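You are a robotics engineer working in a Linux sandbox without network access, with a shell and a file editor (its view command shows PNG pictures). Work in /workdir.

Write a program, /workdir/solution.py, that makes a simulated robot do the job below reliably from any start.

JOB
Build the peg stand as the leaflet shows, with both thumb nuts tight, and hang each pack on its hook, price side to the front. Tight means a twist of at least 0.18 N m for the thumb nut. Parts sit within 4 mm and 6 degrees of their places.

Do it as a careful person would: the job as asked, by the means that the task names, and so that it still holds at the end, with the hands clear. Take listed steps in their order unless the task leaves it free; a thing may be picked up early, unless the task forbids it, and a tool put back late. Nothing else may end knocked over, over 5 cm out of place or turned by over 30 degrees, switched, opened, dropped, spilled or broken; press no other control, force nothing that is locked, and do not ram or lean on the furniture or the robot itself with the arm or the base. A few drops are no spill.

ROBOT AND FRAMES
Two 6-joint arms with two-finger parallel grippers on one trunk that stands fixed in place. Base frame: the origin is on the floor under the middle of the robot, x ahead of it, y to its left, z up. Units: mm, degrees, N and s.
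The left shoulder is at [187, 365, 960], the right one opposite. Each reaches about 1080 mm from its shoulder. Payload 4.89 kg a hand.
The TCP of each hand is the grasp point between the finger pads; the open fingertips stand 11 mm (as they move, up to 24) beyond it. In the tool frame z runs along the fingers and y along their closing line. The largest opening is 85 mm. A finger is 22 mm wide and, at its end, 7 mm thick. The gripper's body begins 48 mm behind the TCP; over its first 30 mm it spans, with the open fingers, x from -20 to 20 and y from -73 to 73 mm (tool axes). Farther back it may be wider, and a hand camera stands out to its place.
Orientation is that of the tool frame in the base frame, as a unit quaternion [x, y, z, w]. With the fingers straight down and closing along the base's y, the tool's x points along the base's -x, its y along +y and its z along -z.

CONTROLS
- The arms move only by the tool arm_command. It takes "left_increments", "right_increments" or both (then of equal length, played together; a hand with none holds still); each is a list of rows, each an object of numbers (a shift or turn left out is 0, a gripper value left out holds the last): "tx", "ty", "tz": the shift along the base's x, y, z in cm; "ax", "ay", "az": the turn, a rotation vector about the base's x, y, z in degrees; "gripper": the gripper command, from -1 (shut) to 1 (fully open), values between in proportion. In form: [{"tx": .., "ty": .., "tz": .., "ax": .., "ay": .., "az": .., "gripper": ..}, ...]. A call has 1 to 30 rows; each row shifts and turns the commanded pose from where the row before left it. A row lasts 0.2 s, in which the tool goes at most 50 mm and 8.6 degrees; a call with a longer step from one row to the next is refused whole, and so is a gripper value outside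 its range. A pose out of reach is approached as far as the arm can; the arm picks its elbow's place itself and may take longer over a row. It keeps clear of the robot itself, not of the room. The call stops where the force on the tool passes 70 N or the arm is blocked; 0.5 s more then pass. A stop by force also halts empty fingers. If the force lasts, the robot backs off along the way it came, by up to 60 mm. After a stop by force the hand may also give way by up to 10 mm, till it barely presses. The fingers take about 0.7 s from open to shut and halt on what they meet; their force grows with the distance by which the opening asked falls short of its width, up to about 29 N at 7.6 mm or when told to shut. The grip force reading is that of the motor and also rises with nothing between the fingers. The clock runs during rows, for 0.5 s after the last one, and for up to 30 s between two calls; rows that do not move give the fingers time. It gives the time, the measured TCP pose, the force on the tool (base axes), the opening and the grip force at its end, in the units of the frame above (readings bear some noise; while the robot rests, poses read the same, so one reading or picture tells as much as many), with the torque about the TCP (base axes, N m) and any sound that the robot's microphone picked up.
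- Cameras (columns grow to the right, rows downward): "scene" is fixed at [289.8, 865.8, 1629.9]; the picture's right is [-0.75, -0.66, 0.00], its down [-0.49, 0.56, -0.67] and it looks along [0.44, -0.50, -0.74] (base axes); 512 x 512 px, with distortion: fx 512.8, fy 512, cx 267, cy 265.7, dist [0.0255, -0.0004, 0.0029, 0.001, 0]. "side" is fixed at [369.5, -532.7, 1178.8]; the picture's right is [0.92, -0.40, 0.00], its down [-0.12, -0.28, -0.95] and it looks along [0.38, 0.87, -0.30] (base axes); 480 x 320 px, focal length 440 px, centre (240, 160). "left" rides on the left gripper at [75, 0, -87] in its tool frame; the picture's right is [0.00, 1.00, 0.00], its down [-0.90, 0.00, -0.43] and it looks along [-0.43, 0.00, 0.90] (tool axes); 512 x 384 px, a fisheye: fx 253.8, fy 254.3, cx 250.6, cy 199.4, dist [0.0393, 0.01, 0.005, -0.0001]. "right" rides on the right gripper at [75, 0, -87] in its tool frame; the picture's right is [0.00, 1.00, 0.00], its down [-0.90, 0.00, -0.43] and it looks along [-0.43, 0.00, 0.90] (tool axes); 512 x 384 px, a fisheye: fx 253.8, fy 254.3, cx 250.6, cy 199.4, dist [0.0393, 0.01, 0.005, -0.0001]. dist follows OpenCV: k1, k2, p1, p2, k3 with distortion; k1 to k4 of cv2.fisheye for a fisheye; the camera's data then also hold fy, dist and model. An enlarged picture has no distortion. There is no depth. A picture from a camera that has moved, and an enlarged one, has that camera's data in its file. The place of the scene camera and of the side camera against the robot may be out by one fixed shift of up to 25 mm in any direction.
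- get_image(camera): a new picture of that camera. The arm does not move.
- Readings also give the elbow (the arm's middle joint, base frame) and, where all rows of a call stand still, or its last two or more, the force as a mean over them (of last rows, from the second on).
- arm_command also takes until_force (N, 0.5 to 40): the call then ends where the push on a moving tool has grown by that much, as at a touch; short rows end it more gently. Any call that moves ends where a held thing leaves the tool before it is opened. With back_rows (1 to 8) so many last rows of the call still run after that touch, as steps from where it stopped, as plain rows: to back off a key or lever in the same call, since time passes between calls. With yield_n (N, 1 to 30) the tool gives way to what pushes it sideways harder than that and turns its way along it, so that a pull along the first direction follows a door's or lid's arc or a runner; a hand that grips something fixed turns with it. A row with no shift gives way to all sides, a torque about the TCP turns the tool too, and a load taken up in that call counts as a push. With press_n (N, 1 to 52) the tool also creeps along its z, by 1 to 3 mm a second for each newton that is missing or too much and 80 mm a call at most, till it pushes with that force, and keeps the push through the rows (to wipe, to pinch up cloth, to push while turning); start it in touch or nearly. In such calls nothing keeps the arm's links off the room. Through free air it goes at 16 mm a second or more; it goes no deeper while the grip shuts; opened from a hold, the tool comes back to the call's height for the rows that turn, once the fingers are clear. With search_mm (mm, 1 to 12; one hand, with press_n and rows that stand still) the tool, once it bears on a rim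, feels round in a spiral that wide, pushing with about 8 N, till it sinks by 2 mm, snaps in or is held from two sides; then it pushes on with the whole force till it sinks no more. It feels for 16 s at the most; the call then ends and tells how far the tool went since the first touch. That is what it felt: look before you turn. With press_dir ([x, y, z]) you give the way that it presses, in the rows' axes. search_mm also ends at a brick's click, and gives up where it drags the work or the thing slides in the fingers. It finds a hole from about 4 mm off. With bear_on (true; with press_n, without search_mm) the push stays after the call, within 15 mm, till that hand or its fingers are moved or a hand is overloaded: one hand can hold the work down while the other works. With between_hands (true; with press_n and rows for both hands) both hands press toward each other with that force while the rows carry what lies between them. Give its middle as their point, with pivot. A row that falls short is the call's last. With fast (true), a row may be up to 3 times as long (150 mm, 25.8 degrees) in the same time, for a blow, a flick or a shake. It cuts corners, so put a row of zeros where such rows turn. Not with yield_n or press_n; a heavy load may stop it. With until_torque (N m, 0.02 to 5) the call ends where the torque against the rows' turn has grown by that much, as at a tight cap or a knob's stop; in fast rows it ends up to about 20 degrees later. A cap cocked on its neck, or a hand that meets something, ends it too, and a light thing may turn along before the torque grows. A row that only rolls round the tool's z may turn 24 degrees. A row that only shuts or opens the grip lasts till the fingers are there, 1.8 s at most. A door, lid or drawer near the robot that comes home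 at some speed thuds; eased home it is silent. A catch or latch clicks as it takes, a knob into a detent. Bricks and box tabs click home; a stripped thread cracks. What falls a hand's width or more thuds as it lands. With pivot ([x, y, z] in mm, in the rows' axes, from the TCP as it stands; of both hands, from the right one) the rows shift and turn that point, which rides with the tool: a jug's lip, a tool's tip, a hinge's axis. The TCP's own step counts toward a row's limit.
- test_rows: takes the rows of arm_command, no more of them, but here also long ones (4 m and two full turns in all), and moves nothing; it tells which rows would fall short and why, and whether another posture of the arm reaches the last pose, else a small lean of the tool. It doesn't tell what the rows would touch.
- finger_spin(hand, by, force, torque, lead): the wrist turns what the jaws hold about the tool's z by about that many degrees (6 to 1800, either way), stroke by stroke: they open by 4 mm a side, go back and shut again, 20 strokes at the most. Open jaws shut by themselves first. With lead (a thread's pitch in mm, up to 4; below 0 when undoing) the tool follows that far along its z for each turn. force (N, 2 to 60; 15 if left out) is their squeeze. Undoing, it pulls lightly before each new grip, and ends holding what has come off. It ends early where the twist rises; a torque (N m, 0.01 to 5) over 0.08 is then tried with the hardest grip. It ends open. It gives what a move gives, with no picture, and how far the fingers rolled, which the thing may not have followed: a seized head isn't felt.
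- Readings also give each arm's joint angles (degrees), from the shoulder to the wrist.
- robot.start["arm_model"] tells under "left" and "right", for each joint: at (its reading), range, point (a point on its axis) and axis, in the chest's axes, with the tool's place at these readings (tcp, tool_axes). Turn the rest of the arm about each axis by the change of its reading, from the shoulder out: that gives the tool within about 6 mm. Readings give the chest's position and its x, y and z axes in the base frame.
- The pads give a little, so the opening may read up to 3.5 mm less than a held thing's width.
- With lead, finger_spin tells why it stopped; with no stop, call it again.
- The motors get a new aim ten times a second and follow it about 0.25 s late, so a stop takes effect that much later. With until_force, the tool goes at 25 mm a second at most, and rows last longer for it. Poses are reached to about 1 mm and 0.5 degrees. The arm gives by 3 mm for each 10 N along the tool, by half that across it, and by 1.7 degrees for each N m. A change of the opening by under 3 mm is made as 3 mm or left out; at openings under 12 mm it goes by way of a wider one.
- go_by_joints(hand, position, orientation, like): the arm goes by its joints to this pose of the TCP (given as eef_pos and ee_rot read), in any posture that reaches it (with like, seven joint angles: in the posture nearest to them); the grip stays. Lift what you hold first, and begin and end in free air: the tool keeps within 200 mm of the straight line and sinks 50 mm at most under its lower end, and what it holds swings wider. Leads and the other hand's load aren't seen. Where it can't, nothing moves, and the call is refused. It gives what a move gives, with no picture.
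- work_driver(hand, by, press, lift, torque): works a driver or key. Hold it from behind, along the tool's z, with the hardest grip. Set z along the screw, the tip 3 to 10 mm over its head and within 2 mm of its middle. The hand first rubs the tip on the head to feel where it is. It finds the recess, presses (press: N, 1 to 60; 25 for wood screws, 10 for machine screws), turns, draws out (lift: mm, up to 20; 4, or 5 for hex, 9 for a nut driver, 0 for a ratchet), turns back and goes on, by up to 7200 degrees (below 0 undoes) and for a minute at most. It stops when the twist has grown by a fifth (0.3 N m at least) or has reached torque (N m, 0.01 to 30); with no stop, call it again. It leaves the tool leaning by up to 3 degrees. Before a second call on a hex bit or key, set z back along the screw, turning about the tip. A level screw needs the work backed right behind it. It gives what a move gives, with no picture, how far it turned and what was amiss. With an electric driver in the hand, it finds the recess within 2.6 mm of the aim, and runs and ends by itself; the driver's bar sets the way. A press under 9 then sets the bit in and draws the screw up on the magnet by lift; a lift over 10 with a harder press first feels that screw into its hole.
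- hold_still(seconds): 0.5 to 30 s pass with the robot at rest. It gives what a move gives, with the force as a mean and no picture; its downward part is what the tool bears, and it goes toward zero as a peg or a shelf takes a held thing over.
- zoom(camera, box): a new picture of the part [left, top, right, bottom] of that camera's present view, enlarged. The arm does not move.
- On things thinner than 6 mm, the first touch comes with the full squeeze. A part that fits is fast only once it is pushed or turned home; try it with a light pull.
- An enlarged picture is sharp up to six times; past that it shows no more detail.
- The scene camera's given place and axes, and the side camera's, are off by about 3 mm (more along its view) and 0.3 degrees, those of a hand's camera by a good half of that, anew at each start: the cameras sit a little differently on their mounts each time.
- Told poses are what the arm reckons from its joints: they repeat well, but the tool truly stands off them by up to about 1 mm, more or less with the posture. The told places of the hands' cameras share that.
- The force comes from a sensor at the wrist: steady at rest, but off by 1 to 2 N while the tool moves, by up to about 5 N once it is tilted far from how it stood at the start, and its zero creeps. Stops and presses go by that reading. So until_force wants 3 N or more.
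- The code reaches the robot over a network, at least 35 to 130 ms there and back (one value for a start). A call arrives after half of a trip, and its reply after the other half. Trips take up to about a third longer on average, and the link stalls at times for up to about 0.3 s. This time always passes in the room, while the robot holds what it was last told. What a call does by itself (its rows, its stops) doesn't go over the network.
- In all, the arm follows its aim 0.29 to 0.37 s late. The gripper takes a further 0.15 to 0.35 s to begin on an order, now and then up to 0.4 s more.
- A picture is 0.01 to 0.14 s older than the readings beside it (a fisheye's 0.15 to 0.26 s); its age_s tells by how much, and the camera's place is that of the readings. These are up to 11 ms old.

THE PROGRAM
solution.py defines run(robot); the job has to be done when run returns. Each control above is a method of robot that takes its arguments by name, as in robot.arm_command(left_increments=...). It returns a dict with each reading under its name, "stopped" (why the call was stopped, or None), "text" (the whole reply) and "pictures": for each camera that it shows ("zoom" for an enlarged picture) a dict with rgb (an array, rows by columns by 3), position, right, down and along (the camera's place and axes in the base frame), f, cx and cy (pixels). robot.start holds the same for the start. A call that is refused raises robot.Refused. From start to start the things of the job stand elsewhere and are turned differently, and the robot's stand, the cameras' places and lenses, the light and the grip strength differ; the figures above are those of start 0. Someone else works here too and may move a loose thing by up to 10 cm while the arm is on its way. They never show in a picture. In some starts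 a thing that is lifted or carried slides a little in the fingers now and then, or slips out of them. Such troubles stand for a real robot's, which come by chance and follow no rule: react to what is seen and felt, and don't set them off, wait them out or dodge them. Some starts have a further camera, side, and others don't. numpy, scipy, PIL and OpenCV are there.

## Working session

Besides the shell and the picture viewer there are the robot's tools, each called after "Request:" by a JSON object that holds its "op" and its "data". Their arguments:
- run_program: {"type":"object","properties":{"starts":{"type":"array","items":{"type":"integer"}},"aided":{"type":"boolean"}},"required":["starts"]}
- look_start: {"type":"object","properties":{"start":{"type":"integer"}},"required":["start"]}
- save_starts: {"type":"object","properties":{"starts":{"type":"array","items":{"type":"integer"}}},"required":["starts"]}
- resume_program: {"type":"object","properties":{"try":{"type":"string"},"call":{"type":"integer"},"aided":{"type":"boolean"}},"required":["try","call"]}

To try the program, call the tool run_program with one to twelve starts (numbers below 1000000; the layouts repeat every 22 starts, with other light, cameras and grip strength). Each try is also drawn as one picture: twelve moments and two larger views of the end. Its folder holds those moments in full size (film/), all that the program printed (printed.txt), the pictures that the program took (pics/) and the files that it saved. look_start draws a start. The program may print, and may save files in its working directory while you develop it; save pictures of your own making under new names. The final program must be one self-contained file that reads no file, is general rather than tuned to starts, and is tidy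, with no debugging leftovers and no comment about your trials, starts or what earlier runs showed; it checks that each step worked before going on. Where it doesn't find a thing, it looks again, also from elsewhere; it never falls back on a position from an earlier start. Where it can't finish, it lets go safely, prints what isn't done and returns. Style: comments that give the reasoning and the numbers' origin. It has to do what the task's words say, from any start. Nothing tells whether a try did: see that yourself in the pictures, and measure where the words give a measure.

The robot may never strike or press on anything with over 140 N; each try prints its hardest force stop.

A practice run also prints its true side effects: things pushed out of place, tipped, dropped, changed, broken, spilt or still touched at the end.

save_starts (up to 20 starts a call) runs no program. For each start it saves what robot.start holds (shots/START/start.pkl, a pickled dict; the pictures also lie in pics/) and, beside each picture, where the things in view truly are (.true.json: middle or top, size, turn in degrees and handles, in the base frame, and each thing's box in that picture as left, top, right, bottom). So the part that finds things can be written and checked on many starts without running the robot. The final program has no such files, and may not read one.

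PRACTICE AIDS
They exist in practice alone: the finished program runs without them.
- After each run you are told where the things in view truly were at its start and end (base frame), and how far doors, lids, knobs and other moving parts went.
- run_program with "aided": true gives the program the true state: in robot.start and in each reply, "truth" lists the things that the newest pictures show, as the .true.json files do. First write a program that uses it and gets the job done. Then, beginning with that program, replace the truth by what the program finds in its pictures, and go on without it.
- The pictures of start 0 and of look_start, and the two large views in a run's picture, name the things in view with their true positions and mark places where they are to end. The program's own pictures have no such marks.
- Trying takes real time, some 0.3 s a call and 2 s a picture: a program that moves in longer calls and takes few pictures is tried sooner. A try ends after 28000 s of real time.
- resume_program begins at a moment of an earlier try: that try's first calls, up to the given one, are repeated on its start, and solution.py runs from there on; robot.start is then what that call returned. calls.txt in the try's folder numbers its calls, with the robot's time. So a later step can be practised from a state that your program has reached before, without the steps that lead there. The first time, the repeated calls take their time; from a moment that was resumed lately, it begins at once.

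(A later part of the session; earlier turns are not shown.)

```bash
cd /workdir && cat src/70_survey.py src/60_stand.py
```

```text
# ----------------------------------------------------------------------------------------------
# Knowing what is where.
# ----------------------------------------------------------------------------------------------

SHOULDERS = {"left": np.array([187.0, 365, 960]), "right": np.array([187.0, -365, 960])}
CLEAR_HEIGHT = 150.0    # this far over its shoulder, a hand clears all that stands on the table
# In the foot's frame: the table, the layer over it in which the parts' 40 mm high holders stand,
# and the room that the pictures of a survey cover.
TABLE = Shape([box((-400, 400), (-800, 800), (-60, 0))], spacing=400)
HOLDERS = Shape([box((-400, 400), (-800, 800), (-60, 50))], spacing=400)
SURVEYED = Shape([box((-280, 130), (-480, 480), (0, 250))], spacing=400)
# The big and plain parts come first, so that they are known where they hide the small ones.
SUPPLY = {POSTS: 2, **{kind: 1 for kind in PACKS.values()}, RAILS: 1, NUTS: 2, HOOKS: 3}
# Seen from close by, a true part has a merit of 0.4 to 0.8; a chance fit seldom reaches 0.35.
LIKELY, SURE = 0.35, 0.45


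def vantage(point, azimuth, pitch, away):
    """A pose of the tool from which its camera sees the point beside the fingers."""
    return shift(point) @ turn(Z, azimuth) @ turn(Y, -pitch) @ DOWN @ shift(-30, 0, -away)


class Workplace:
    """The two arms, and what their cameras have shown. The left one works, the right one watches."""

    def __init__(self, robot):
        self.link = Link(robot)
        self.arm, self.helper = Arm(self.link, "left"), Arm(self.link, "right")
        self.arm.other, self.helper.other = self.helper, self.arm
        self.foot, self.board, self.bars, self.seats = None, None, [], []
        self.loose = {}         # for each kind, where its loose parts may be, the likeliest first
        self.strays = set()     # the kinds of which a part may lie in any way
        self.surveys = 0

    def missing(self, kind):
        """How many parts of the kind are neither in the stand nor in the hand."""
        return SUPPLY[kind] - sum(seat.kind is kind and bool(seat.part or seat.errand)
                                  for seat in self.seats)

    def stand(self):
        return [self.foot, *(seat.part for seat in self.seats if seat.part)]

    def bodies(self, *but):
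        loose = [body for kind, found in self.loose.items() for body in found[:self.missing(kind)]]
        return [body for body in self.stand() + loose if body not in but]

    # -- moving about

    def obstacles(self, arm):
        return [Body(HOLDERS, self.foot.pose), arm.other.hand, arm.other.limbs, *self.bodies()]

    def travel(self, goal, opening=None, arm=None):
        arm = arm or self.arm
        arm.travel(goal, self.obstacles(arm), opening)

    def free(self, pose, arm=None):
        arm = arm or self.arm
        return arm.room_at([pose], self.obstacles(arm), arm.opening).min() > 10

    def park(self, arm):
        rest = shift(SHOULDERS[arm.side] + (300, 0, CLEAR_HEIGHT)) @ DOWN
        if distance(arm.pose, rest) < 5:
            return
        if self.foot is None:
            arm.move(raised(arm.aim, max(0, rest[2, 3] - arm.aim[2, 3])), rest)
        else:
            self.travel(rest, arm=arm)

    def watch(self, arm, body, poses):
        """Bring the arm to the first of the poses, or to a later one from which less of the body
        is hidden. Tells if it got to any."""
        skin = apply(body.pose, body.shape.skin[::5])
        others = [arm.other.hand, *self.bodies(body)]
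        hidden = [np.any([other.hides(skin, place(pose @ CAMERA), 0) for other in others],
                         axis=0).mean() for pose in poses]
        ranked = (poses[i] for i in np.argsort(hidden + 0.3 * np.linspace(0, 1, len(poses)) ** 0.5))
        for pose in itertools.islice((pose for pose in ranked if self.free(pose, arm)), 3):
            with contextlib.suppress(NoWay):
                self.travel(pose, arm=arm)
                return True
        return False

    # -- getting to know the table

    def find_foot(self):
        self.park(self.arm)
        for ahead, aside in ((590, 0), (520, -200), (520, 200), (420, 0), (420, -400)):
            self.arm.move(shift(SHOULDERS["left"] + (ahead, aside, CLEAR_HEIGHT)) @ DOWN)
            foot = spot_foot(self.arm.look_wide())
            if foot is not None:
                return foot
        raise Trouble("the foot of the stand is not to be seen")

    def survey(self):
        """Six overlapping pictures of the board; each new survey takes them from other angles."""
        views, yaw = [], (0, 35, -35)[self.surveys % 3]
        self.surveys += 1
        for ahead, aside in ((-85, 0), (-85, 260), (-230, 260), (-230, 0), (-230, -260), (-85, -260)):
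            pose = (self.foot.pose @ shift(ahead, aside, 360) @ turn(Y, -15 * (ahead < -100))
                    @ turn(Z, yaw) @ DOWN)
            if self.free(pose):
                self.travel(pose)
                self.arm.grip(FULL_OPENING)     # out of the camera's way
                views.append(self.arm.look(self.foot.at(-65, aside, 0), 215))
        snap('survey', views, self.stand())  #dev
        return views

    def follow_stand(self, views):
        """The foot is a loose thing too. If it was moved, what is built on it has gone along."""
        foot = self.foot.loosened(3, 3, 0, 0, 0, 1)
        search(views, foot, 100, (X, Y), np.outer(range(-30, 31, 3), Z), steps=24)
        foot.guess = foot.pose
        if fit(views, [foot], reach=8) > 0.4 and distance(foot.pose, self.foot.pose) > 2:
            log('FOOT MOVED', foot.pose, foot.support)  #dev
            move = foot.pose @ inverse(self.foot.pose)
            for body in self.stand():
                body.pose = move @ body.pose

    def take_stock(self, views, wanted=None, region=None):
        """Find the loose parts: as they come, or in any way they may lie if some are missing."""
        self.loose = {}
        self.bars = self.bars or hunt(views, BARS, 1, BARS.rests, self.board, self.stand())
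        for kind in filter(self.missing, SUPPLY):
            # A part that slipped over its seat may have fallen into it.
            hints = [pose for seat in self.seats if seat.kind is kind is wanted and not seat.part
                     and seat.ready and seat.setbacks for pose in seat.way_in()[1:]]
            if kind is HOOKS:       # they mirror the board and hardly show, but their bar does
                hints += [bar.pose @ shift(0, y, 0) @ turn(Z, yaw) for bar in self.bars[:1]
                          for y in range(-96, 97, 12) for yaw in (0, 180)]
            count, known = self.missing(kind), self.bodies()
            if kind not in self.strays:
                found = hunt(views, kind, count, kind.rests[:1], self.board, known, hints)
                if sum(body.merit > SURE for body in found) < (count if kind is wanted else 1):
                    self.strays.add(kind)
            if kind in self.strays:
                found = hunt(views, kind, count, kind.rests, region or self.board, known, hints)
            self.loose[kind] = found
            log('stock', kind.name, 'STRAY' * (kind in self.strays), *[err(b) + ';' for b in found])  #dev

    def calibrate(self):
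        """Learn how the camera sits on the hand by looking at the sockets from many sides: rolls
        tell its place across the tool, and leans its place along it."""
        left, right = (self.foot.pose @ shift(0, y, SOCKET_TOP) for y in (SPAN, -SPAN))
        sights = [(left, turn(Z, yaw), away) for yaw, away in (
            (0, 140), (90, 140), (170, 140), (170, 45), (90, 45), (0, 45), (-90, 45), (-90, 140))]
        sights += [(socket, turn(Z, azimuth) @ turn(Y, -28), 90)
                   for socket, azimuth in ((left, -80), (left, -40), (left, 40), (right, 80),
                                           (right, 40), (right, -40))]
        sights += [(right, np.eye(4), 140), (right, np.eye(4), 45)]
        views = []
        for socket, attitude, away in sights:
            pose = socket @ attitude @ DOWN @ shift(0, 0, -away)
            if self.free(pose):
                self.travel(pose)
                views.append(self.arm.look(place(socket), 35))
        self.foot = self.foot.loosened(3, 3, 3, 0.05, 0.05, 1)
        fit(views, [self.foot], [self.arm.mount], reach=22)
        if fit(views, [self.foot], [self.arm.mount], reach=8) < 0.4:
            raise Trouble("the camera could not be calibrated on the foot")
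        log('calibrated', len(views), self.foot.pose, self.foot.support, self.arm.mount.pose)  #dev

    def read_leaflet(self):
        """The leaflet leans behind the foot. Green specks in it are enlarged till one proves to
        be the middle of the row of packs."""
        for aside in (0, 120, -120):
            self.travel(self.foot.pose @ shift(0, aside, 300) @ turn(Y, -40) @ DOWN)
            sheet = self.foot.at(230, aside, 90)
            whole = self.arm.look(sheet, 280)
            for left, top, width, height in green_prints(printed_masks(whole)):
                speck = whole.on_plane((left + width / 2, top + height / 2), sheet,
                                       axis_of(whole.pose, 2))[0]
                view = self.arm.look(speck, 90)
                order = read_order(view, view.project(speck + axis_of(self.foot.pose, 1))
                                   - view.project(speck))
                if order is not None:
                    return order
        raise Trouble("the order of the packs could not be read from the leaflet")

    def prepare(self):
        self.park(self.helper)
        self.foot = self.find_foot()
        views, self.arm.mount.pose = self.survey(), np.eye(4)
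        self.foot = self.foot.loosened(4, 4, 5, 0.05, 0.05, 1)
        fit(views, [self.foot], [self.arm.mount], reach=10)
        plate = apply(self.foot.pose, grid(range(-50, 10, 5), range(-100, 101, 10), [PLATE_TOP]))
        grey = np.median(np.vstack([view.rgb[view.pixels_of(plate)[1]] for view in views]), axis=0)
        self.arm.mount.grey = grey / grey.mean()
        self.board = find_board(views, self.foot)
        log('foot', self.foot.pose, self.foot.support, 'board', self.board.middle, self.board.shape.solids[0].half)  #dev
        self.take_stock(views)
        self.calibrate()
        self.seats = plan_stand(self.foot, self.read_leaflet())

    # -- looking closely

    def inspect(self, body):
        """Two pictures of a body from well apart."""
        views, radius = [], body.shape.radius + 15
        for side in (1, -1):
            poses = [vantage(body.middle, side * azimuth, pitch, max(120, radius + 45) + more)
                     for more, pitch, azimuth in itertools.product(
                         (0, 50, 110), (25, 40, 55, 10), (40, 20, 65, 90))]
            if self.watch(self.arm, body, poses):
                views.append(self.arm.look(body.middle, radius))
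        if not views:
            raise Trouble("the hand finds no place to look from")
        return views

    def examine(self, kind, lead):
        """The part of the kind that is at or near the lead, and the pictures of it."""
        body, known = lead, self.bodies(lead)
        for _ in range(2):      # once more if it was found off the pictures' middle
            views, middle = self.inspect(body), body.middle
            body = settle(views, kind, body.pose, known, False)
            if kind in self.strays or body.merit < SURE:
                near = Shape([rod(0 * Z, 250 * Z, kind.shape.radius + 10)], spacing=400)
                near = Body(near, shift(*middle[:2], self.foot.pose[2, 3]))
                body = max([body, *hunt(views, kind, 1, kind.rests, near, known, [body.pose])],
                           key=lambda found: found.merit)
            log('examined', kind.name, err(body))  #dev
            snap('inspect', views, [body], known)  #dev
            if body.merit < LIKELY or np.linalg.norm(body.middle - middle) < 20:
                break
        return body, views

    def locate(self, seat):
        """A loose part for the seat, measured closely, and the pictures of it. If it isn't where
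        it was, the whole board is surveyed anew, and after a few setbacks the table too."""
        kind = seat.kind
        for fresh in (False, True):
            if fresh:
                views = self.survey()
                self.follow_stand(views)
                self.take_stock(views, kind, Body(SURVEYED, self.foot.pose) if seat.setbacks > 2
                                else None)
            leads = self.loose.get(kind, [])
            for _ in range(min(len(leads), 4 if fresh else 1)):
                lead = min((lead for lead in leads[:self.missing(kind)] if lead.merit > SURE),
                           key=lambda lead: distance(lead.pose, seat.where()), default=leads[0])
                body, views = self.examine(kind, lead)
                leads.remove(lead)
                if body.merit > LIKELY:
                    leads[:] = [body] + [other for other in leads
                                         if np.linalg.norm(other.middle - body.middle) > 20]
                    return body, views
        raise Trouble(f"no {kind.name} is to be seen")

    def check(self, seat):
        """Measure the part in a seat; tell if it sits right."""
        views = self.inspect(seat.part)
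        part = settle(views, seat.kind, seat.part.pose, self.bodies(seat.part), False)
        log('check', seat.name, seat.holds(part), step_between(seat.where(), part.pose), err(part))  #dev
        snap('check', views, [part], self.bodies(seat.part))  #dev
        seat.stale = False
        if part.merit > LIKELY:
            seat.part = part
        return part.merit > LIKELY and seat.holds(part)

    def call_helper(self):
        """The hand that holds a part sees it from one side only, and a card just edge-on. So the
        other hand watches from the front right; the stand tells exactly where its camera is."""
        held, stand = self.arm.held, [Body(body.shape, body.pose) for body in self.stand()]
        poses = [self.foot.pose @ vantage((-30, 0, 150), azimuth, pitch, away)
                 for away, pitch, azimuth in itertools.product((400, 480), (55, 40), (45, 70))]
        if not self.watch(self.helper, held, poses):
            raise Trouble("the other hand finds no place to watch from")
        view = self.helper.look(self.foot.at(-30, 0, 110), 200)
        for reach in (8, 4):
            fit([view], stand, [self.helper.mount], [held], reach)
        log('helper', self.helper.pose, self.helper.mount.pose, [round(float(b.support), 2) for b in stand])  #dev
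        snap('helper', [view], stand, [held])  #dev
        if stand[0].support < 0.25:
            raise Trouble("the stand is not where it was")

    def measure_load(self, mouth):
        """Measure how the load sits in the fingers. They hold it on their middle plane, but it
        can slide in that plane and turn about their closing line."""
        arm, shape, others = self.arm, self.arm.load.shape, self.bodies()
        x, y, z = arm.pose[:3, :3].T

        def fitted(pose):
            body = Body(shape, pose, (0.7, 0.15, 0.7, 0.2, 1, 0.3), pivot)
            for reach in (8, 4):
                fit(views, [body], others=others, reach=reach)
            return body

        pivot = inverse(arm.load.pose) @ shift(0, 0, 15)    # amid the pads
        far = Body(shape, arm.held.pose, pivot=pivot)
        views = [self.helper.look(far.middle, shape.radius + 25), arm.look(far.at(*mouth), 60)]
        # From one turn to the next, the far end of the load moves by 3 mm.
        step = np.degrees(3 / (np.linalg.norm(far.middle - place(arm.pose)) + shape.radius))
        search(views, far, 12, (x, z), np.outer(step * np.arange(-6, 7), y), others, 8)
        search(views, far, 3, (x, z), np.outer(step / 3 * np.arange(-3, 4), y), others, 6)
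        sagged = [shift(depth * (y[2] * y - Z)) @ arm.held.pose for depth in (2.5, 5, 7.5)]
        near, slid = fitted(arm.held.pose), max(map(fitted, [far.pose, *sagged]),
                                                key=lambda body: body.support)
        # A slide is believed only where it fits clearly better than none.
        held = slid if slid.support > near.support + 0.04 else near
        rel = lambda b: step_between(arm.pose @ arm.load.pose @ b.pivot, b.pose @ b.pivot)[[0, 2, 4]]  #dev
        log('in hand', 'SLID' * bool(held is slid and np.abs(rel(slid) - rel(near)).max() > 1.5), rel(near), near.support, rel(slid), slid.support, err(held))  #dev
        snap('hand', views, [held], others)  #dev
        if held.support < 0.25:
            raise Trouble("the part is not to be seen in the hand")
        arm.load.pose = inverse(arm.pose) @ held.pose


# ----------------------------------------------------------------------------------------------
# How the parts are held, and where they go.
# ----------------------------------------------------------------------------------------------

class Grasp:
    """The tool's pose in a part's frame, the part's width there, and how far to open for it."""

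    def __init__(self, pose, width, opening, cost=0.0):
        self.pose, self.width, self.opening, self.cost = pose, width, opening, cost


def grasps(point, approach, closing, width, opening, leans=(0,), cost=0.0):
    """Grasps with the camera on either side, leaning about the closing line by each of leans.
    The fingers point at the point, and their leading corner ends level with it."""
    return [Grasp(shift(point) @ turn(closing, lean) @ frame((0, 0, 0), approach, side * closing)
                  @ shift(0, 0, -fingertip(width) - 11 * np.tan(np.radians(abs(lean)))),
                  width, opening, cost + 2 * abs(lean)) for lean in leans for side in (1, -1)]


# In all grasps the fingertips stay 3 mm or more over what lies under them. Each part has one for
# the way it comes. The others are for a part that has fallen: leaning ones reach under the stand,
# narrow and shallow ones go between other things, and one at 45 degrees to two of a part's sides
# turns it from the one to the other.
ASLANT = (0, -20, 20, -35, 35)


def post_grasps():
    yield from grasps(Z * (SHOULDER - 31), -Z, Y, 16, 40)
    for z in (95, 65, 125):     # near its centre of mass
        yield from grasps((-4, 0, z), -X, Y, 16, 34, (-45, -25, 0, 25), 60 + abs(z - 95))
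        yield from grasps((0, 0, z), -X, Y, 16, 23, (-25, 0), 140 + abs(z - 95))


def rail_grasps():
    for y in (0, -30, 30):
        for up in (1, -1):
            yield from grasps((0, y, 12.5 - 7.5 * up), -up * Z, X, 6, 26, cost=3 * abs(y))
            yield from grasps((0, y, 12.5 - 3.5 * up), -up * Z, X, 6, 16, cost=3 * abs(y) + 40)
    for y in (-18, 18):         # beside the middle notch
        yield from grasps((-6, y, 12.5), -X, Z, 25, 42, cost=60)
        yield from grasps((-2, y, 12.5), -X, Z, 25, 33, cost=120)


def nut_grasps():
    for opening, cost in ((50, 0), (38, 40)):
        for up in (1, -1):
            yield from grasps(Z * (9 - 5 * up), -up * Z, Y, 30, opening, (0, 20), cost)
            yield from grasps((-4.3, 0, 9 + 1.8 * up), (-1, 0, -up), Y, 30, opening, cost=cost + 90)
        yield from grasps((-8, 0, 10), -X, Y, 30, opening, (0, -20, 20), cost + 120)


def hook_grasps():
    """By the tab, across both plates, across their width or across the front one's height."""
    yield from grasps((TAB_X, 0, 4.1), -Z, X, 2, 17)
    yield from grasps((0, 0, -13), -Z, X, 11, 24, ASLANT + (-10, 10), 40)
    yield from grasps((-2, 0, -13), -Z, Y, 20, 34, ASLANT, 100)
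    yield from grasps((-2, 0, 2), Z, Y, 20, 34, ASLANT, 100)
    for side in (1, -1):
        yield from grasps((0, 0.8 * side, -6.3), (0, -side, -1), X, 11, 24, cost=90)
        yield from grasps((0, 7.8 * side, -5.3), (0, -side, 1), X, 11, 24, cost=130)
        yield from grasps((0, -6 * side, -1.5), -side * Y, X, 11, 24, ASLANT[:3], 100)
        yield from grasps((-2, -6 * side, -7.8), -side * Y, Z, 37, 50, ASLANT, 120)
        yield from grasps((2.5, 0, -8 - 6 * side), X, Y, 20, 34, (30 * side, 45 * side), 60)
        yield from grasps((2.5, 8 * side, -7.8), X, Z, 37, 50, (30 * side, 45 * side), 120)


def pack_grasps():
    """A card is pinched at a top corner, which leaves its hole free, or taken by its blister,
    which cannot buckle."""
    for side in (1, -1):
        yield from grasps((0, 19.5 * side, -4), -Z, X, 2, 16, (0, -10 * side, -20 * side), 5 - 5 * side)
        yield from grasps((0, 10 * side, 2), (0, -side, -1), X, 2, 16, cost=100)
        yield from grasps((0, 12 * side, -15), -side * Y, X, 2, 16, ASLANT, 140)
        yield from grasps((2.5 * side, 0, -58), -side * X, Y, 40, 52, range(-40, 41, 10), 60)
        yield from grasps((2.5 * side, 0, -58), -side * X, Z, 46, 58, range(-40, 41, 10), 90)


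GRASPS = {POST: [*post_grasps()], RAIL: [*rail_grasps()], NUT: [*nut_grasps()],
          HOOK: [*hook_grasps()], PACK: [*pack_grasps()]}
# How a part may be laid down on the board to be taken anew. A rail or a pack that lies on its
# face can only be turned over on the stand: put on the wrong way round, and then taken off again.
LAID_DOWN = {POST: rests(POST, X), RAIL: rests(RAIL, Z, -Z, X), NUT: rests(NUT, Z, X, -Z),
             HOOK: HOOKS.rests[1:], PACK: rests(PACK, -X, X)}
WRONG_WAY_ROUND = {RAIL: RAILS.twins, PACK: [turn(Z, 180)]}
# Seen from above in the leaflet, the cards hang 34 mm in front of the rail's middle.
HANGING = np.array([-34, 0, PRONG_Z + 2 - HOLE_RADIUS])
# The way of a card's hole along the prong, in the hook's frame.
THREADING = [PRONG_TIP - 16 * X, PRONG_TIP, PRONG_BEND, np.array([HANGING[0], 0, PRONG_Z]), HANGING]
NUT_TRAVEL = 7.0        # from where a nut rests on the stud's tip down to the rail


class Seat:
    """A place in the finished stand.

    base: the seats that have to be filled first. where: gives the pose in which a part is let go
    there. entry: how far above that pose it first meets the stand. mouth: the point of the part,
    in its own frame, that does so. play: how far above that pose it may stop and yet be home;
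    more than half of the lowest step on which it could stand instead.
    """

    def __init__(self, name, kind, base, where, entry=0.0, mouth=(0, 0, 0), play=5.0):
        self.name, self.kind, self.base, self.where = name, kind, base, where
        self.entry, self.mouth, self.play = entry, mouth, play
        self.part, self.done = None, False
        self.stale = False      # whether the part may have moved since it was last measured
        self.errand = None      # the Stop to which the part that is held for this seat goes next
        self.origin = None      # the pose from which it was taken
        self.setbacks = 0
        self.failed = collections.Counter()     # how often each grasp has failed

    @property
    def ready(self):
        return all(seat.done for seat in self.base)

    def way_in(self):
        """The part's poses from free air to its place."""
        if self.kind.shape is PACK:
            return [self.where() @ shift(point - HANGING) for point in THREADING]
        return [raised(self.where(), self.entry + 30), self.where()]

    def holds(self, part):
        """Whether the part is well within the 4 mm and 6 degrees that are allowed here."""
        off = step_between(self.where(), part.pose)
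        if self.kind is NUTS:       # anywhere on the thread
            off[2] -= np.clip(off[2], -NUT_TRAVEL, 0)
        yaw, half = heading((inverse(self.where()) @ part.pose)[:3, 0]), self.kind.symmetry / 2
        return (np.linalg.norm(off[:3]) < 3.2 and angle_between(axis_of(part.pose, 2), Z) < 4.5
                and abs((yaw + half) % (2 * half) - half) < 5.5)


class Stop:
    """Where a part is taken or left: its poses from free air to there, and how to bring it in."""

    def __init__(self, way, bring=None, final=False):
        self.way, self.bring, self.final = way, bring, final

    def turned(self, degrees):
        return Stop([pose @ turn(Z, degrees) for pose in self.way], self.bring, self.final)


def plan_stand(foot, order):
    """The seats in the leaflet's order. Each pose comes from the parts below as last measured."""
    def level(point, height, along):
        return frame(np.r_[point[:2], foot.at(0, 0, PLATE_TOP + height)[2]], Z, along)

    def stud(post):
        return post.part.at(0, 0, STUD_TOP)

    def post_pose(y):
        return foot.pose @ shift(0, y, PLATE_TOP)

    def rail_pose():
        left, right = map(stud, posts)
        return level((left + right) / 2, SHOULDER, left - right)

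    def nut_pose(post):
        return level(stud(post), SHOULDER + RAIL_TOP + NUT_TRAVEL, axis_of(foot.pose, 1))

    def hook_pose(y):
        along = axis_of(rail.part.pose, 1)
        along *= np.sign(along @ axis_of(foot.pose, 1))
        return level(place(rail.part.pose) + y * along, SHOULDER + NOTCH_FLOOR, along)

    def pack_pose(hook):
        return frame(hook.part.at(*HANGING), Z, axis_of(hook.where(), 1))

    sides = {"left": SPAN, "right": -SPAN}
    posts = [Seat(f"{side} post", POSTS, [], functools.partial(post_pose, y),
                  SOCKET_TOP - PLATE_TOP) for side, y in sides.items()]
    rail = Seat("rail", RAILS, posts, rail_pose, STUD_TOP - SHOULDER, (0, 0, NOTCH_FLOOR))
    nuts = [Seat(f"{side} thumb nut", NUTS, [post, rail], functools.partial(nut_pose, post), 4,
                 play=2.8) for side, post in zip(sides, posts)]
    hooks = [Seat(f"{side} hook", HOOKS, [rail], functools.partial(hook_pose, y), 31,
                  (-20, 0, -10), 2.8) for side, y in zip(("left", "middle", "right"), NOTCHES)]
    packs = [Seat(f"{colour} pack", PACKS[colour], [hook], functools.partial(pack_pose, hook))
             for colour, hook in zip(order, hooks)]
    return posts + [rail] + nuts + hooks + packs
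```

```bash
cd /workdir && cat src/40_arm.py src/20_parts.py
```

```text
# ----------------------------------------------------------------------------------------------
# The arms.
# ----------------------------------------------------------------------------------------------

DOWN = frame((0, 0, 0), -Z, Y)      # fingers down, closing along y, camera toward the robot
CAMERA = frame((75, 0, -87), (-0.4312, 0, 0.9023), -X)      # in the tool's frame
FULL_OPENING = 85.0
LIMB = 55.0                         # the radius of the forearm and the wrist


class Trouble(Exception):
    """A step did not go as planned."""


class NoWay(Trouble):
    """A move was not begun, since it leads out of reach or into something."""


class Link:
    """The connection to the robot, with its newest readings."""

    def __init__(self, robot):
        self.robot, self.readings = robot, dict(robot.start)

    def call(self, control, **arguments):
        try:
            reply = getattr(self.robot, control)(**arguments)
        except self.robot.Refused as refusal:
            raise Trouble(f"{control} was refused: {refusal}") from refusal
        self.readings.update(reply)
        return reply


class Chain:
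    """The kinematics of one arm, from the robot's own arm model."""

    def __init__(self, model, chest):
        self.used = np.flatnonzero(np.linalg.norm(model["axis"], axis=1))
        self.zero, self.limits, self.points, self.axes = (
            np.array(model[key], float)[self.used] for key in ("at", "range", "point", "axis"))
        self.chest = chest
        self.tool = frame(model["tcp"], model["tool_axes"][2], np.array(model["tool_axes"][1]))
        # Stay 3 degrees off the joints' stops, and keep the elbow bent: near a straight elbow
        # the model's error of up to 6 mm would decide whether a pose is in reach.
        self.limits += (3, -3)
        self.limits[2, 0] = 16

    def forward(self, joints):
        """The tool's pose, and a point and the direction of each joint's axis."""
        pose, points, axes = self.chest, [], []
        for point, axis, angle in zip(self.points, self.axes, joints - self.zero):
            points.append(apply(pose, point))
            axes.append(pose[:3, :3] @ axis)
            step = turn(axis, angle)
            step[:3, 3] = point - step[:3, :3] @ point
            pose = pose @ step
        return pose @ self.tool, np.array(points), np.array(axes)

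    def solve(self, goal, joints):
        """The joint angles nearest to the given ones that reach the goal, or None."""
        for _ in range(25):
            pose, points, axes = self.forward(joints)
            miss = np.r_[place(goal) - place(pose), 300 * np.radians(rotation_between(pose, goal))]
            if np.linalg.norm(miss) < 1:
                return joints
            effect = np.vstack([np.cross(axes, place(pose) - points).T, 300 * axes.T])
            step = np.degrees(np.linalg.solve(effect.T @ effect + 100 * np.eye(6), effect.T @ miss))
            joints = joints + step * min(1, 25 / np.abs(step).max())
        return None

    def allows(self, joints):
        return (joints is not None and (joints >= self.limits[:, 0]).all()
                and (joints <= self.limits[:, 1]).all())

    def spine(self, joints):
        """Points along the middle of the forearm and the wrist."""
        points = self.forward(joints)[1]
        return np.vstack([np.linspace(points[2], points[3], 9), points[4]])


class Arm:
    def __init__(self, link, side):
        self.link, self.side = link, side
        chest = link.readings["chest axes"]
        self.chain = Chain(link.readings["arm_model"][side],
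                           frame(link.readings["chest position"], chest[2], np.array(chest[1])))
        self.mount = Mount()
        self.load = None        # the held Body, with its pose in the tool's frame
        self.grasp = None       # how it was taken
        self.lens = None
        self.other = None
        self.trail = []         # the stops of the last travel
        self.resync()

    # -- readings

    def reading(self, name):
        return np.array(self.link.readings[f"{self.side}_{name}"], float)

    @property
    def pose(self):
        pose = shift(self.reading("eef_pos"))
        pose[:3, :3] = Rotation.from_quat(self.reading("ee_rot")).as_matrix()
        return pose

    @property
    def joints(self):
        return self.reading("joint angles")[self.chain.used]

    @property
    def opening(self):
        return float(self.reading("width"))

    @property
    def gripping(self):
        """Whether the opening is that of the grasp. The pads give by up to a tenth of it."""
        return -max(1, self.grasp.width / 10) < self.opening - self.grasp.width < 2

    @property
    def hand(self):
        return Body(hand_shape(round(self.opening)), self.pose)

    @property
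    def held(self):
        return Body(self.load.shape, self.pose @ self.load.pose)

    @property
    def limbs(self):
        """The arm up to the hand, with 25 mm to spare for the other arm. The upper arm runs beside
        the plane of the forearm, and is half again as thick."""
        _, (_, shoulder, elbow, *wrist, _), axes = self.chain.forward(self.joints)
        points = [elbow, *wrist, apply(self.pose, -200 * Z)]
        upper = rod(shoulder, elbow + axes[1] * np.dot(shoulder - elbow, axes[1]), 1.5 * LIMB + 25)
        return Body(Shape([upper, *(rod(*pair, LIMB + 25) for pair in itertools.pairwise(points))],
                          spacing=80), np.eye(4))

    # -- moving

    def resync(self):
        self.aim, self.samples = self.pose, 1

    def track(self):
        """Rows add to the commanded pose, which the joints follow only to within a dead band of
        about 0.5 mm. The sum of all rows, drawn toward the mean reading, tells it best."""
        self.samples = min(self.samples + 1, 8)
        self.aim = (shift((place(self.pose) - place(self.aim)) / self.samples + place(self.aim))
                    @ turn(rotation_between(self.aim, self.pose) / self.samples)
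                    @ shift(-place(self.aim)) @ self.aim)

    def line(self, start, end, step, joints):
        """Poses along a straight move and their joint angles, or None if it is out of reach.

        The roll about the tool's z goes whichever way round the last joint allows.
        """
        lean = np.cross(axis_of(start, 2), axis_of(end, 2))
        lean *= angle_between(axis_of(start, 2), axis_of(end, 2)) / max(np.linalg.norm(lean), 1e-9)
        roll = heading((inverse(turn(lean) @ start) @ end)[:3, 0])
        for roll in (roll, roll - np.copysign(360, roll)):
            # A row may turn by 8.6 degrees; 8 leaves room for the rounding.
            count = int(np.ceil(max(distance(start, end) / step,
                                    np.hypot(np.linalg.norm(lean), roll) / 8, 1e-3)))
            poses, postures = [], [joints]
            for share in np.arange(1, count + 1) / count:
                poses.append(turn(lean, share) @ start @ turn(Z, share * roll))
                poses[-1][:3, 3] = place(start) + share * (place(end) - place(start))
                postures.append(self.chain.solve(poses[-1], postures[-1]))
                if postures[-1] is None:
                    return None
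            if self.chain.allows(postures[-1]):
                return poses, postures[1:]
            if self.chain.allows(postures[-1] * (1, 1, 1, 1, 1, 0)) is False:
                break
        return None

    def path(self, stops, step, start=None, joints=None):
        poses = [self.aim if start is None else start]
        postures = [self.joints if joints is None else joints]
        for stop in stops:
            line = self.line(poses[-1], stop, step, postures[-1])
            if line is None:
                return None
            poses, postures = poses + line[0], postures + line[1]
        return poses, postures

    def send(self, rows, **options):
        return self.link.call("arm_command", **{f"{self.side}_increments": rows}, **options)

    def rows(self, stops, step):
        path = self.path(stops, step)
        if path is None:
            raise NoWay("a pose is out of the arm's reach")
        return [dict(zip(("tx", "ty", "tz", "ax", "ay", "az"),
                         map(float, np.r_[(place(b) - place(a)) / 10, rotation_between(a, b)])))
                for a, b in itertools.pairwise(path[0])]

    def move(self, *stops, step=45.0, opening=None):
        """Go through the stops in free air, step mm a row, and let the arm come to rest: it
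        follows 0.4 s late, and a picture may be another 0.26 s old."""
        rows = self.rows(stops, step) + [{}] * 3
        if opening is not None:
            rows[0] = dict(rows[0], gripper=self.command_for(opening))
        for first in range(0, len(rows), 30):
            reply = self.send(rows[first:first + 30])
            if reply["stopped"]:
                self.resync()
                raise Trouble(f"a move {reply['stopped']}")
        self.arrive(stops[-1])
        self.track()

    def arrive(self, goal):
        """The robot ends a move early, and says nothing, where the arms would meet."""
        if distance(self.pose, goal) > 5:
            self.resync()
            raise Trouble("a move fell short")
        self.aim = goal

    def feel(self, *stops, force, step=4.0):
        """Go slowly through the stops till the tool pushes with this force; tell if it did."""
        start, rows = self.aim, self.rows(stops, step)
        for first in range(0, len(rows), 30):
            reply = self.send(rows[first:first + 30], until_force=force)
            if reply["stopped"]:
                break
        if not reply["stopped"]:
            self.arrive(stops[-1])
            return False
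        self.resync()
        if "as much as was asked" not in reply["stopped"]:
            raise Trouble(f"a move {reply['stopped']}")
        if len(stops) == 1:     # the commanded pose stays on the line, as far as the tool got
            way = unit(place(stops[0]) - place(start))
            self.aim = shift(way * np.dot(place(self.pose) - place(start), way)) @ start
        return True

    def roll(self, degrees, sink=0.0, **options):
        """Turn the upright tool about the vertical, in rows of the 24 degrees that a pure roll
        may have, while it sinks by some mm. Tells if the turn was completed."""
        count = int(abs(degrees) // 24) + 1
        reply = self.send([{"az": float(degrees) / count, "tz": -float(sink) / 10 / count}] * count
                          + [{}], **options)
        self.resync()
        return not reply["stopped"]

    def twist(self, torque):
        """Screw on what is between the fingers, with the hardest grip, for a third of a turn at
        the most. Tells if it took this torque. The fingers end open."""
        reply = self.link.call("finger_spin", hand=self.side, by=120, force=60, torque=torque,
                               lead=PITCH)
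        self.resync()
        return "rose to the torque" in (reply["stopped"] or "")

    @staticmethod
    def command_for(opening):
        return float(np.clip(2 * opening / FULL_OPENING - 1, -1, 1))

    def grip(self, opening):
        self.send([{"gripper": self.command_for(opening)}])
        return self.opening

    # -- keeping clear

    def gaps(self, poses, postures, obstacles, opening, limit=20.0):
        """For each obstacle the least gap, up to limit, that hand, load and forearm leave."""
        skin = hand_shape(opening).skin
        if self.load is not None:
            skin = np.vstack([skin, apply(self.load.pose, self.load.shape.skin)])
        points = np.vstack([apply(pose, skin) for pose in poses])
        spine = np.vstack([self.chain.spine(joints) for joints in postures])
        return np.array([min(body.gap(points, limit), body.gap(spine, limit + LIMB) - LIMB)
                         for body in obstacles])

    def room_at(self, poses, obstacles, opening):
        """The gaps along a move that begins at the first pose; -inf if it is out of reach."""
        joints = self.chain.solve(poses[0], self.joints)
        if joints is not None:
            joints[-1] = (joints[-1] + 180) % 360 - 180
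        path = self.path(poses[1:], 8, poses[0], joints) if self.chain.allows(joints) else None
        return np.array([-np.inf]) if path is None else self.gaps(*path, obstacles, opening)

    def travel(self, goal, obstacles, opening=None):
        """Go to the goal by the shortest route that comes no nearer to anything than its ends
        do: straight, or up, across and down, with the high corners drawn toward the robot or aside
        where the reach or an overhang asks for that. If need be, 5 mm of room will do."""
        widest, ends = max(self.opening, opening or 0), (self.aim, goal)
        at_ends = np.minimum(self.gaps([self.aim], [self.joints], obstacles, widest),
                             self.room_at([goal], obstacles, widest)) - 1.5
        if at_ends.min() == -np.inf:
            raise NoWay("a pose is out of the arm's reach")
        top = max(pose[2, 3] for pose in ends)

        @functools.cache
        def corner(end, offset):
            return shift(offset) @ raised(ends[end], top - ends[end][2, 3])

        @functools.cache
        def leg_room(end, offset):
            return self.room_at([corner(end, offset), ends[end]], obstacles, widest)

        def stops(route):
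            return [corner(*leg) for leg in route] + [goal]

        routes = [[]] + [[(0, (*up, rise)), (1, (*down, rise))] for rise in (0, 40, 80, 130, 180, 240)
                         for up, down in itertools.product(
                             itertools.product((0, -50, -110, -190), (0, -80, 80)), repeat=2)]
        routes.sort(key=lambda route: sum(map(distance, [self.aim] + stops(route), stops(route))))
        for needed in (at_ends, np.minimum(at_ends, 5)):
            for route in routes:
                if all((leg_room(*leg) >= needed).all() for leg in route):
                    path = self.path(stops(route), 15)
                    if path and (self.gaps(*path, obstacles, widest) >= needed).all():
                        self.trail = [self.aim, *stops(route)]
                        return self.move(*stops(route), opening=opening)
        if not self.trail or distance(self.aim, self.trail[-1]) > 5:
            raise NoWay("there is no clear way for the arm")
        # Out of a tight spot there is still the way by which the hand came in.
        trail, self.trail = self.trail, []
        self.move(*trail[-2::-1])
        return self.travel(goal, obstacles, opening)

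    # -- looking

    def view(self, picture):
        return View(picture, self.mount, [self.hand, self.other.hand])

    def look_wide(self):
        self.lens = self.link.call("get_image", camera=self.side)["pictures"][self.side]
        return self.view(self.lens)

    def look(self, point, radius):
        """An enlarged picture of what lies within radius of the point."""
        if self.lens is None:
            self.look_wide()
        wide = View(self.lens, self.mount)
        wide.told = self.pose @ CAMERA
        # Enlarging by more than six times shows no more detail.
        half = np.clip(radius / wide.pixel_size(point), wide.size[0] / 12, wide.size[1] / 2 - 1)
        middle = np.clip(wide.project(point), half, wide.size - half)
        reply = self.link.call("zoom", camera=self.side,
                               box=[int(v) for v in (*(middle - half), *(middle + half))])
        return self.view(reply["pictures"]["zoom"])


# ----------------------------------------------------------------------------------------------
# The parts, measured in enlarged pictures and with the gripper. In each part's frame, as it sits
# in the finished stand, x points to the back, y to the left and z up.
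# ----------------------------------------------------------------------------------------------

SPAN = 130.0                # from the stand's middle to each post
PLATE_TOP, SOCKET_TOP = 6.0, 41.0
SHOULDER, STUD_TOP = 175.0, 211.0
PITCH = 1.25                # of the studs' M8 thread
RAIL_TOP, NOTCH_FLOOR = 25.0, 21.0
NOTCHES = (75.0, 0.0, -75.0)    # from left to right
NUT_RADIUS, NUT_TOP = 15.15, 18.0
TAB_X, TAB_TOP = -4.5, 10.7     # the hook's front plate stands up over its saddle like a tab
PRONG_Z = -18.4
PRONG_BEND, PRONG_TIP = np.array([-61.7, 0, PRONG_Z]), np.array([-72.4, 0, PRONG_Z + 6.1])
BAR_HEIGHT = 40.0
CARD_TOP, CARD_BOTTOM, CARD_SIDE, HOLE_RADIUS = 12.0, -100.0, 28.0, 5.5
BLISTER = ((-11.0, 11.0), (-20.0, 20.0), (-81.0, -35.0))


def foot_shape():
    """Origin: on the work board, midway between the sockets."""
    solids = [box((-100, 25), (-150, 150), (0, PLATE_TOP))]
    edges = prism(rectangle((-100, 25), (-150, 150)), 2, 0, PLATE_TOP)
    for y in (SPAN, -SPAN):
        solids.append(box((-12.2, 12.2), (y - 12.2, y + 12.2), (PLATE_TOP, SOCKET_TOP)))
        edges += prism(rectangle((-12.2, 12.2), (y - 12.2, y + 12.2)), 2, PLATE_TOP, SOCKET_TOP)
        edges += prism(rectangle((-8.4, 8.4), (y - 8.4, y + 8.4)), 2, SOCKET_TOP, 0)[:1]
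    return Shape(solids, edges, 12)


def post_shape():
    """Origin: the middle of the lower end."""
    solids = [box((-8, 8), (-8, 8), (0, SHOULDER)), rod(Z * SHOULDER, Z * (STUD_TOP - 1.3), 4)]
    edges = prism(rectangle((-8, 8), (-8, 8)), 2, 0, SHOULDER)
    edges += [circle(Z * (STUD_TOP - 1.3), Z, 4), circle(Z * STUD_TOP, Z, 2.7)]
    return Shape(solids, edges)


def rail_shape():
    """Origin: the middle of the underside."""
    steps = [-121.0] + [y + side for y in NOTCHES[::-1] for side in (-11.2, 11.2)] + [121.0]
    solids, profile = [box((-3, 3), (-121, 121), (0, NOTCH_FLOOR))], [(-121, 0)]
    for start, end in zip(steps[::2], steps[1::2]):
        solids.append(box((-3, 3), (start, end), (NOTCH_FLOOR - 1, RAIL_TOP)))
        profile += [(start, NOTCH_FLOOR), (start, RAIL_TOP), (end, RAIL_TOP), (end, NOTCH_FLOOR)]
    edges = prism(profile + [(121, 0)], 0, -3, 3)
    for y in (SPAN, -SPAN):
        solids.append(rod((0, y, 0), (0, y, RAIL_TOP), 9.5))
        edges += [circle((0, y, z), Z, radius) for z in (0, RAIL_TOP) for radius in (4.5, 9.5)]
    return Shape(solids, edges)


def nut_shape():
    """Origin: the middle of the open underside. A knurled disc with a bevelled top, on a collar."""
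    solids = [rod(Z * 4.6, Z * 16, NUT_RADIUS), rod(Z * 0, Z * 4.6, 8)]
    rings = (0, 4), (0, 8), (4.6, NUT_RADIUS), (16, NUT_RADIUS), (NUT_TOP, NUT_RADIUS - 3)
    return Shape(solids, [circle(Z * z, Z, radius) for z, radius in rings])


def hook_shape():
    """Origin: under the middle of the saddle, where it bears on the notch's floor."""
    front, back, low, saddle, lip = (TAB_X - 1, TAB_X + 1), (3.5, 5.5), -26.3, 2.0, -20.0
    solids = [box(front, (-10, 10), (low, TAB_TOP)), box((TAB_X, back[1]), (-10, 10), (0, saddle)),
              box(back, (-10, 10), (lip, saddle)),
              rod((front[0] - 2, 0, PRONG_Z), PRONG_BEND, 2), rod(PRONG_BEND, PRONG_TIP, 2)]
    profile = [(front[0], low), (front[0], TAB_TOP), (front[1], TAB_TOP), (front[1], saddle),
               (back[1], saddle), (back[1], lip), (back[0], lip), (back[0], 0), (front[1], 0),
               (front[1], low)]
    edges = prism(profile, 1, -10, 10) + [circle(PRONG_TIP, PRONG_TIP - PRONG_BEND, 2)]
    return Shape(solids, edges, 4)


def bar_shape():
    """The wooden bar on which the hooks come. Origin: the middle of its top."""
    outline = (-3, 3), (-110, 110)
    return Shape([box(*outline, (-BAR_HEIGHT, 0))], prism(rectangle(*outline), 2, -BAR_HEIGHT, 0))


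def pack_shape():
    """Origin: the middle of the hole. The blister is clear, so only the card's edges count."""
    card = ((-CARD_SIDE, CARD_SIDE), (CARD_BOTTOM, CARD_TOP))
    edges = prism(rectangle(*card), 0, -1, 1) + [circle(X * x, X, HOLE_RADIUS) for x in (-1, 1)]
    return Shape([box((-1, 1), *card), box(*BLISTER)], edges)


FOOT, POST, RAIL, NUT = foot_shape(), post_shape(), rail_shape(), nut_shape()
HOOK, BAR, PACK = hook_shape(), bar_shape(), pack_shape()


def fingertip(opening):
    """How far the fingertips stand beyond the TCP: they swing on 57.5 mm links, from 11 mm when
    open to a good 24 mm when shut."""
    return np.sqrt(57.5 ** 2 - (opening / 2 - 5.5) ** 2) - 33.0


@functools.lru_cache(maxsize=64)
def hand_shape(opening):
    """The gripper with its camera and the last wrist joint, in the tool's frame."""
    gap, tip = opening / 2, fingertip(opening)
    solids = [box((-20, 20), (-40, 40), (-80, -60)), rod(Z * -80, Z * -290, 42),
              box((-62, -37), (-16, 16), (-118, -78)), box((64, 102), (-16, 16), (-122, -88))]
    for side in (1, -1):
        def across(low, high):
            return side * (gap + low), side * (gap + high)
        solids += [box((-11, 11), across(0, 7.5), (tip - 37.5, tip)),
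                   box((-8, 8), across(7.5, 14), (tip - 40, tip - 12)),
                   box((-14, 14), across(2, 20), (tip - 57, tip - 37.5)),
                   box((-14, 14), across(18, 31), (tip - 57, tip - 44)),
                   box((-20, 20), (side * min(gap + 2, 10), side * (gap + 14)), (-80, tip - 50)),
                   box((-14, 14), (side * (gap + 14), side * max(62, gap + 31)), (-92, tip - 57))]
    return Shape(solids, spacing=9)
```

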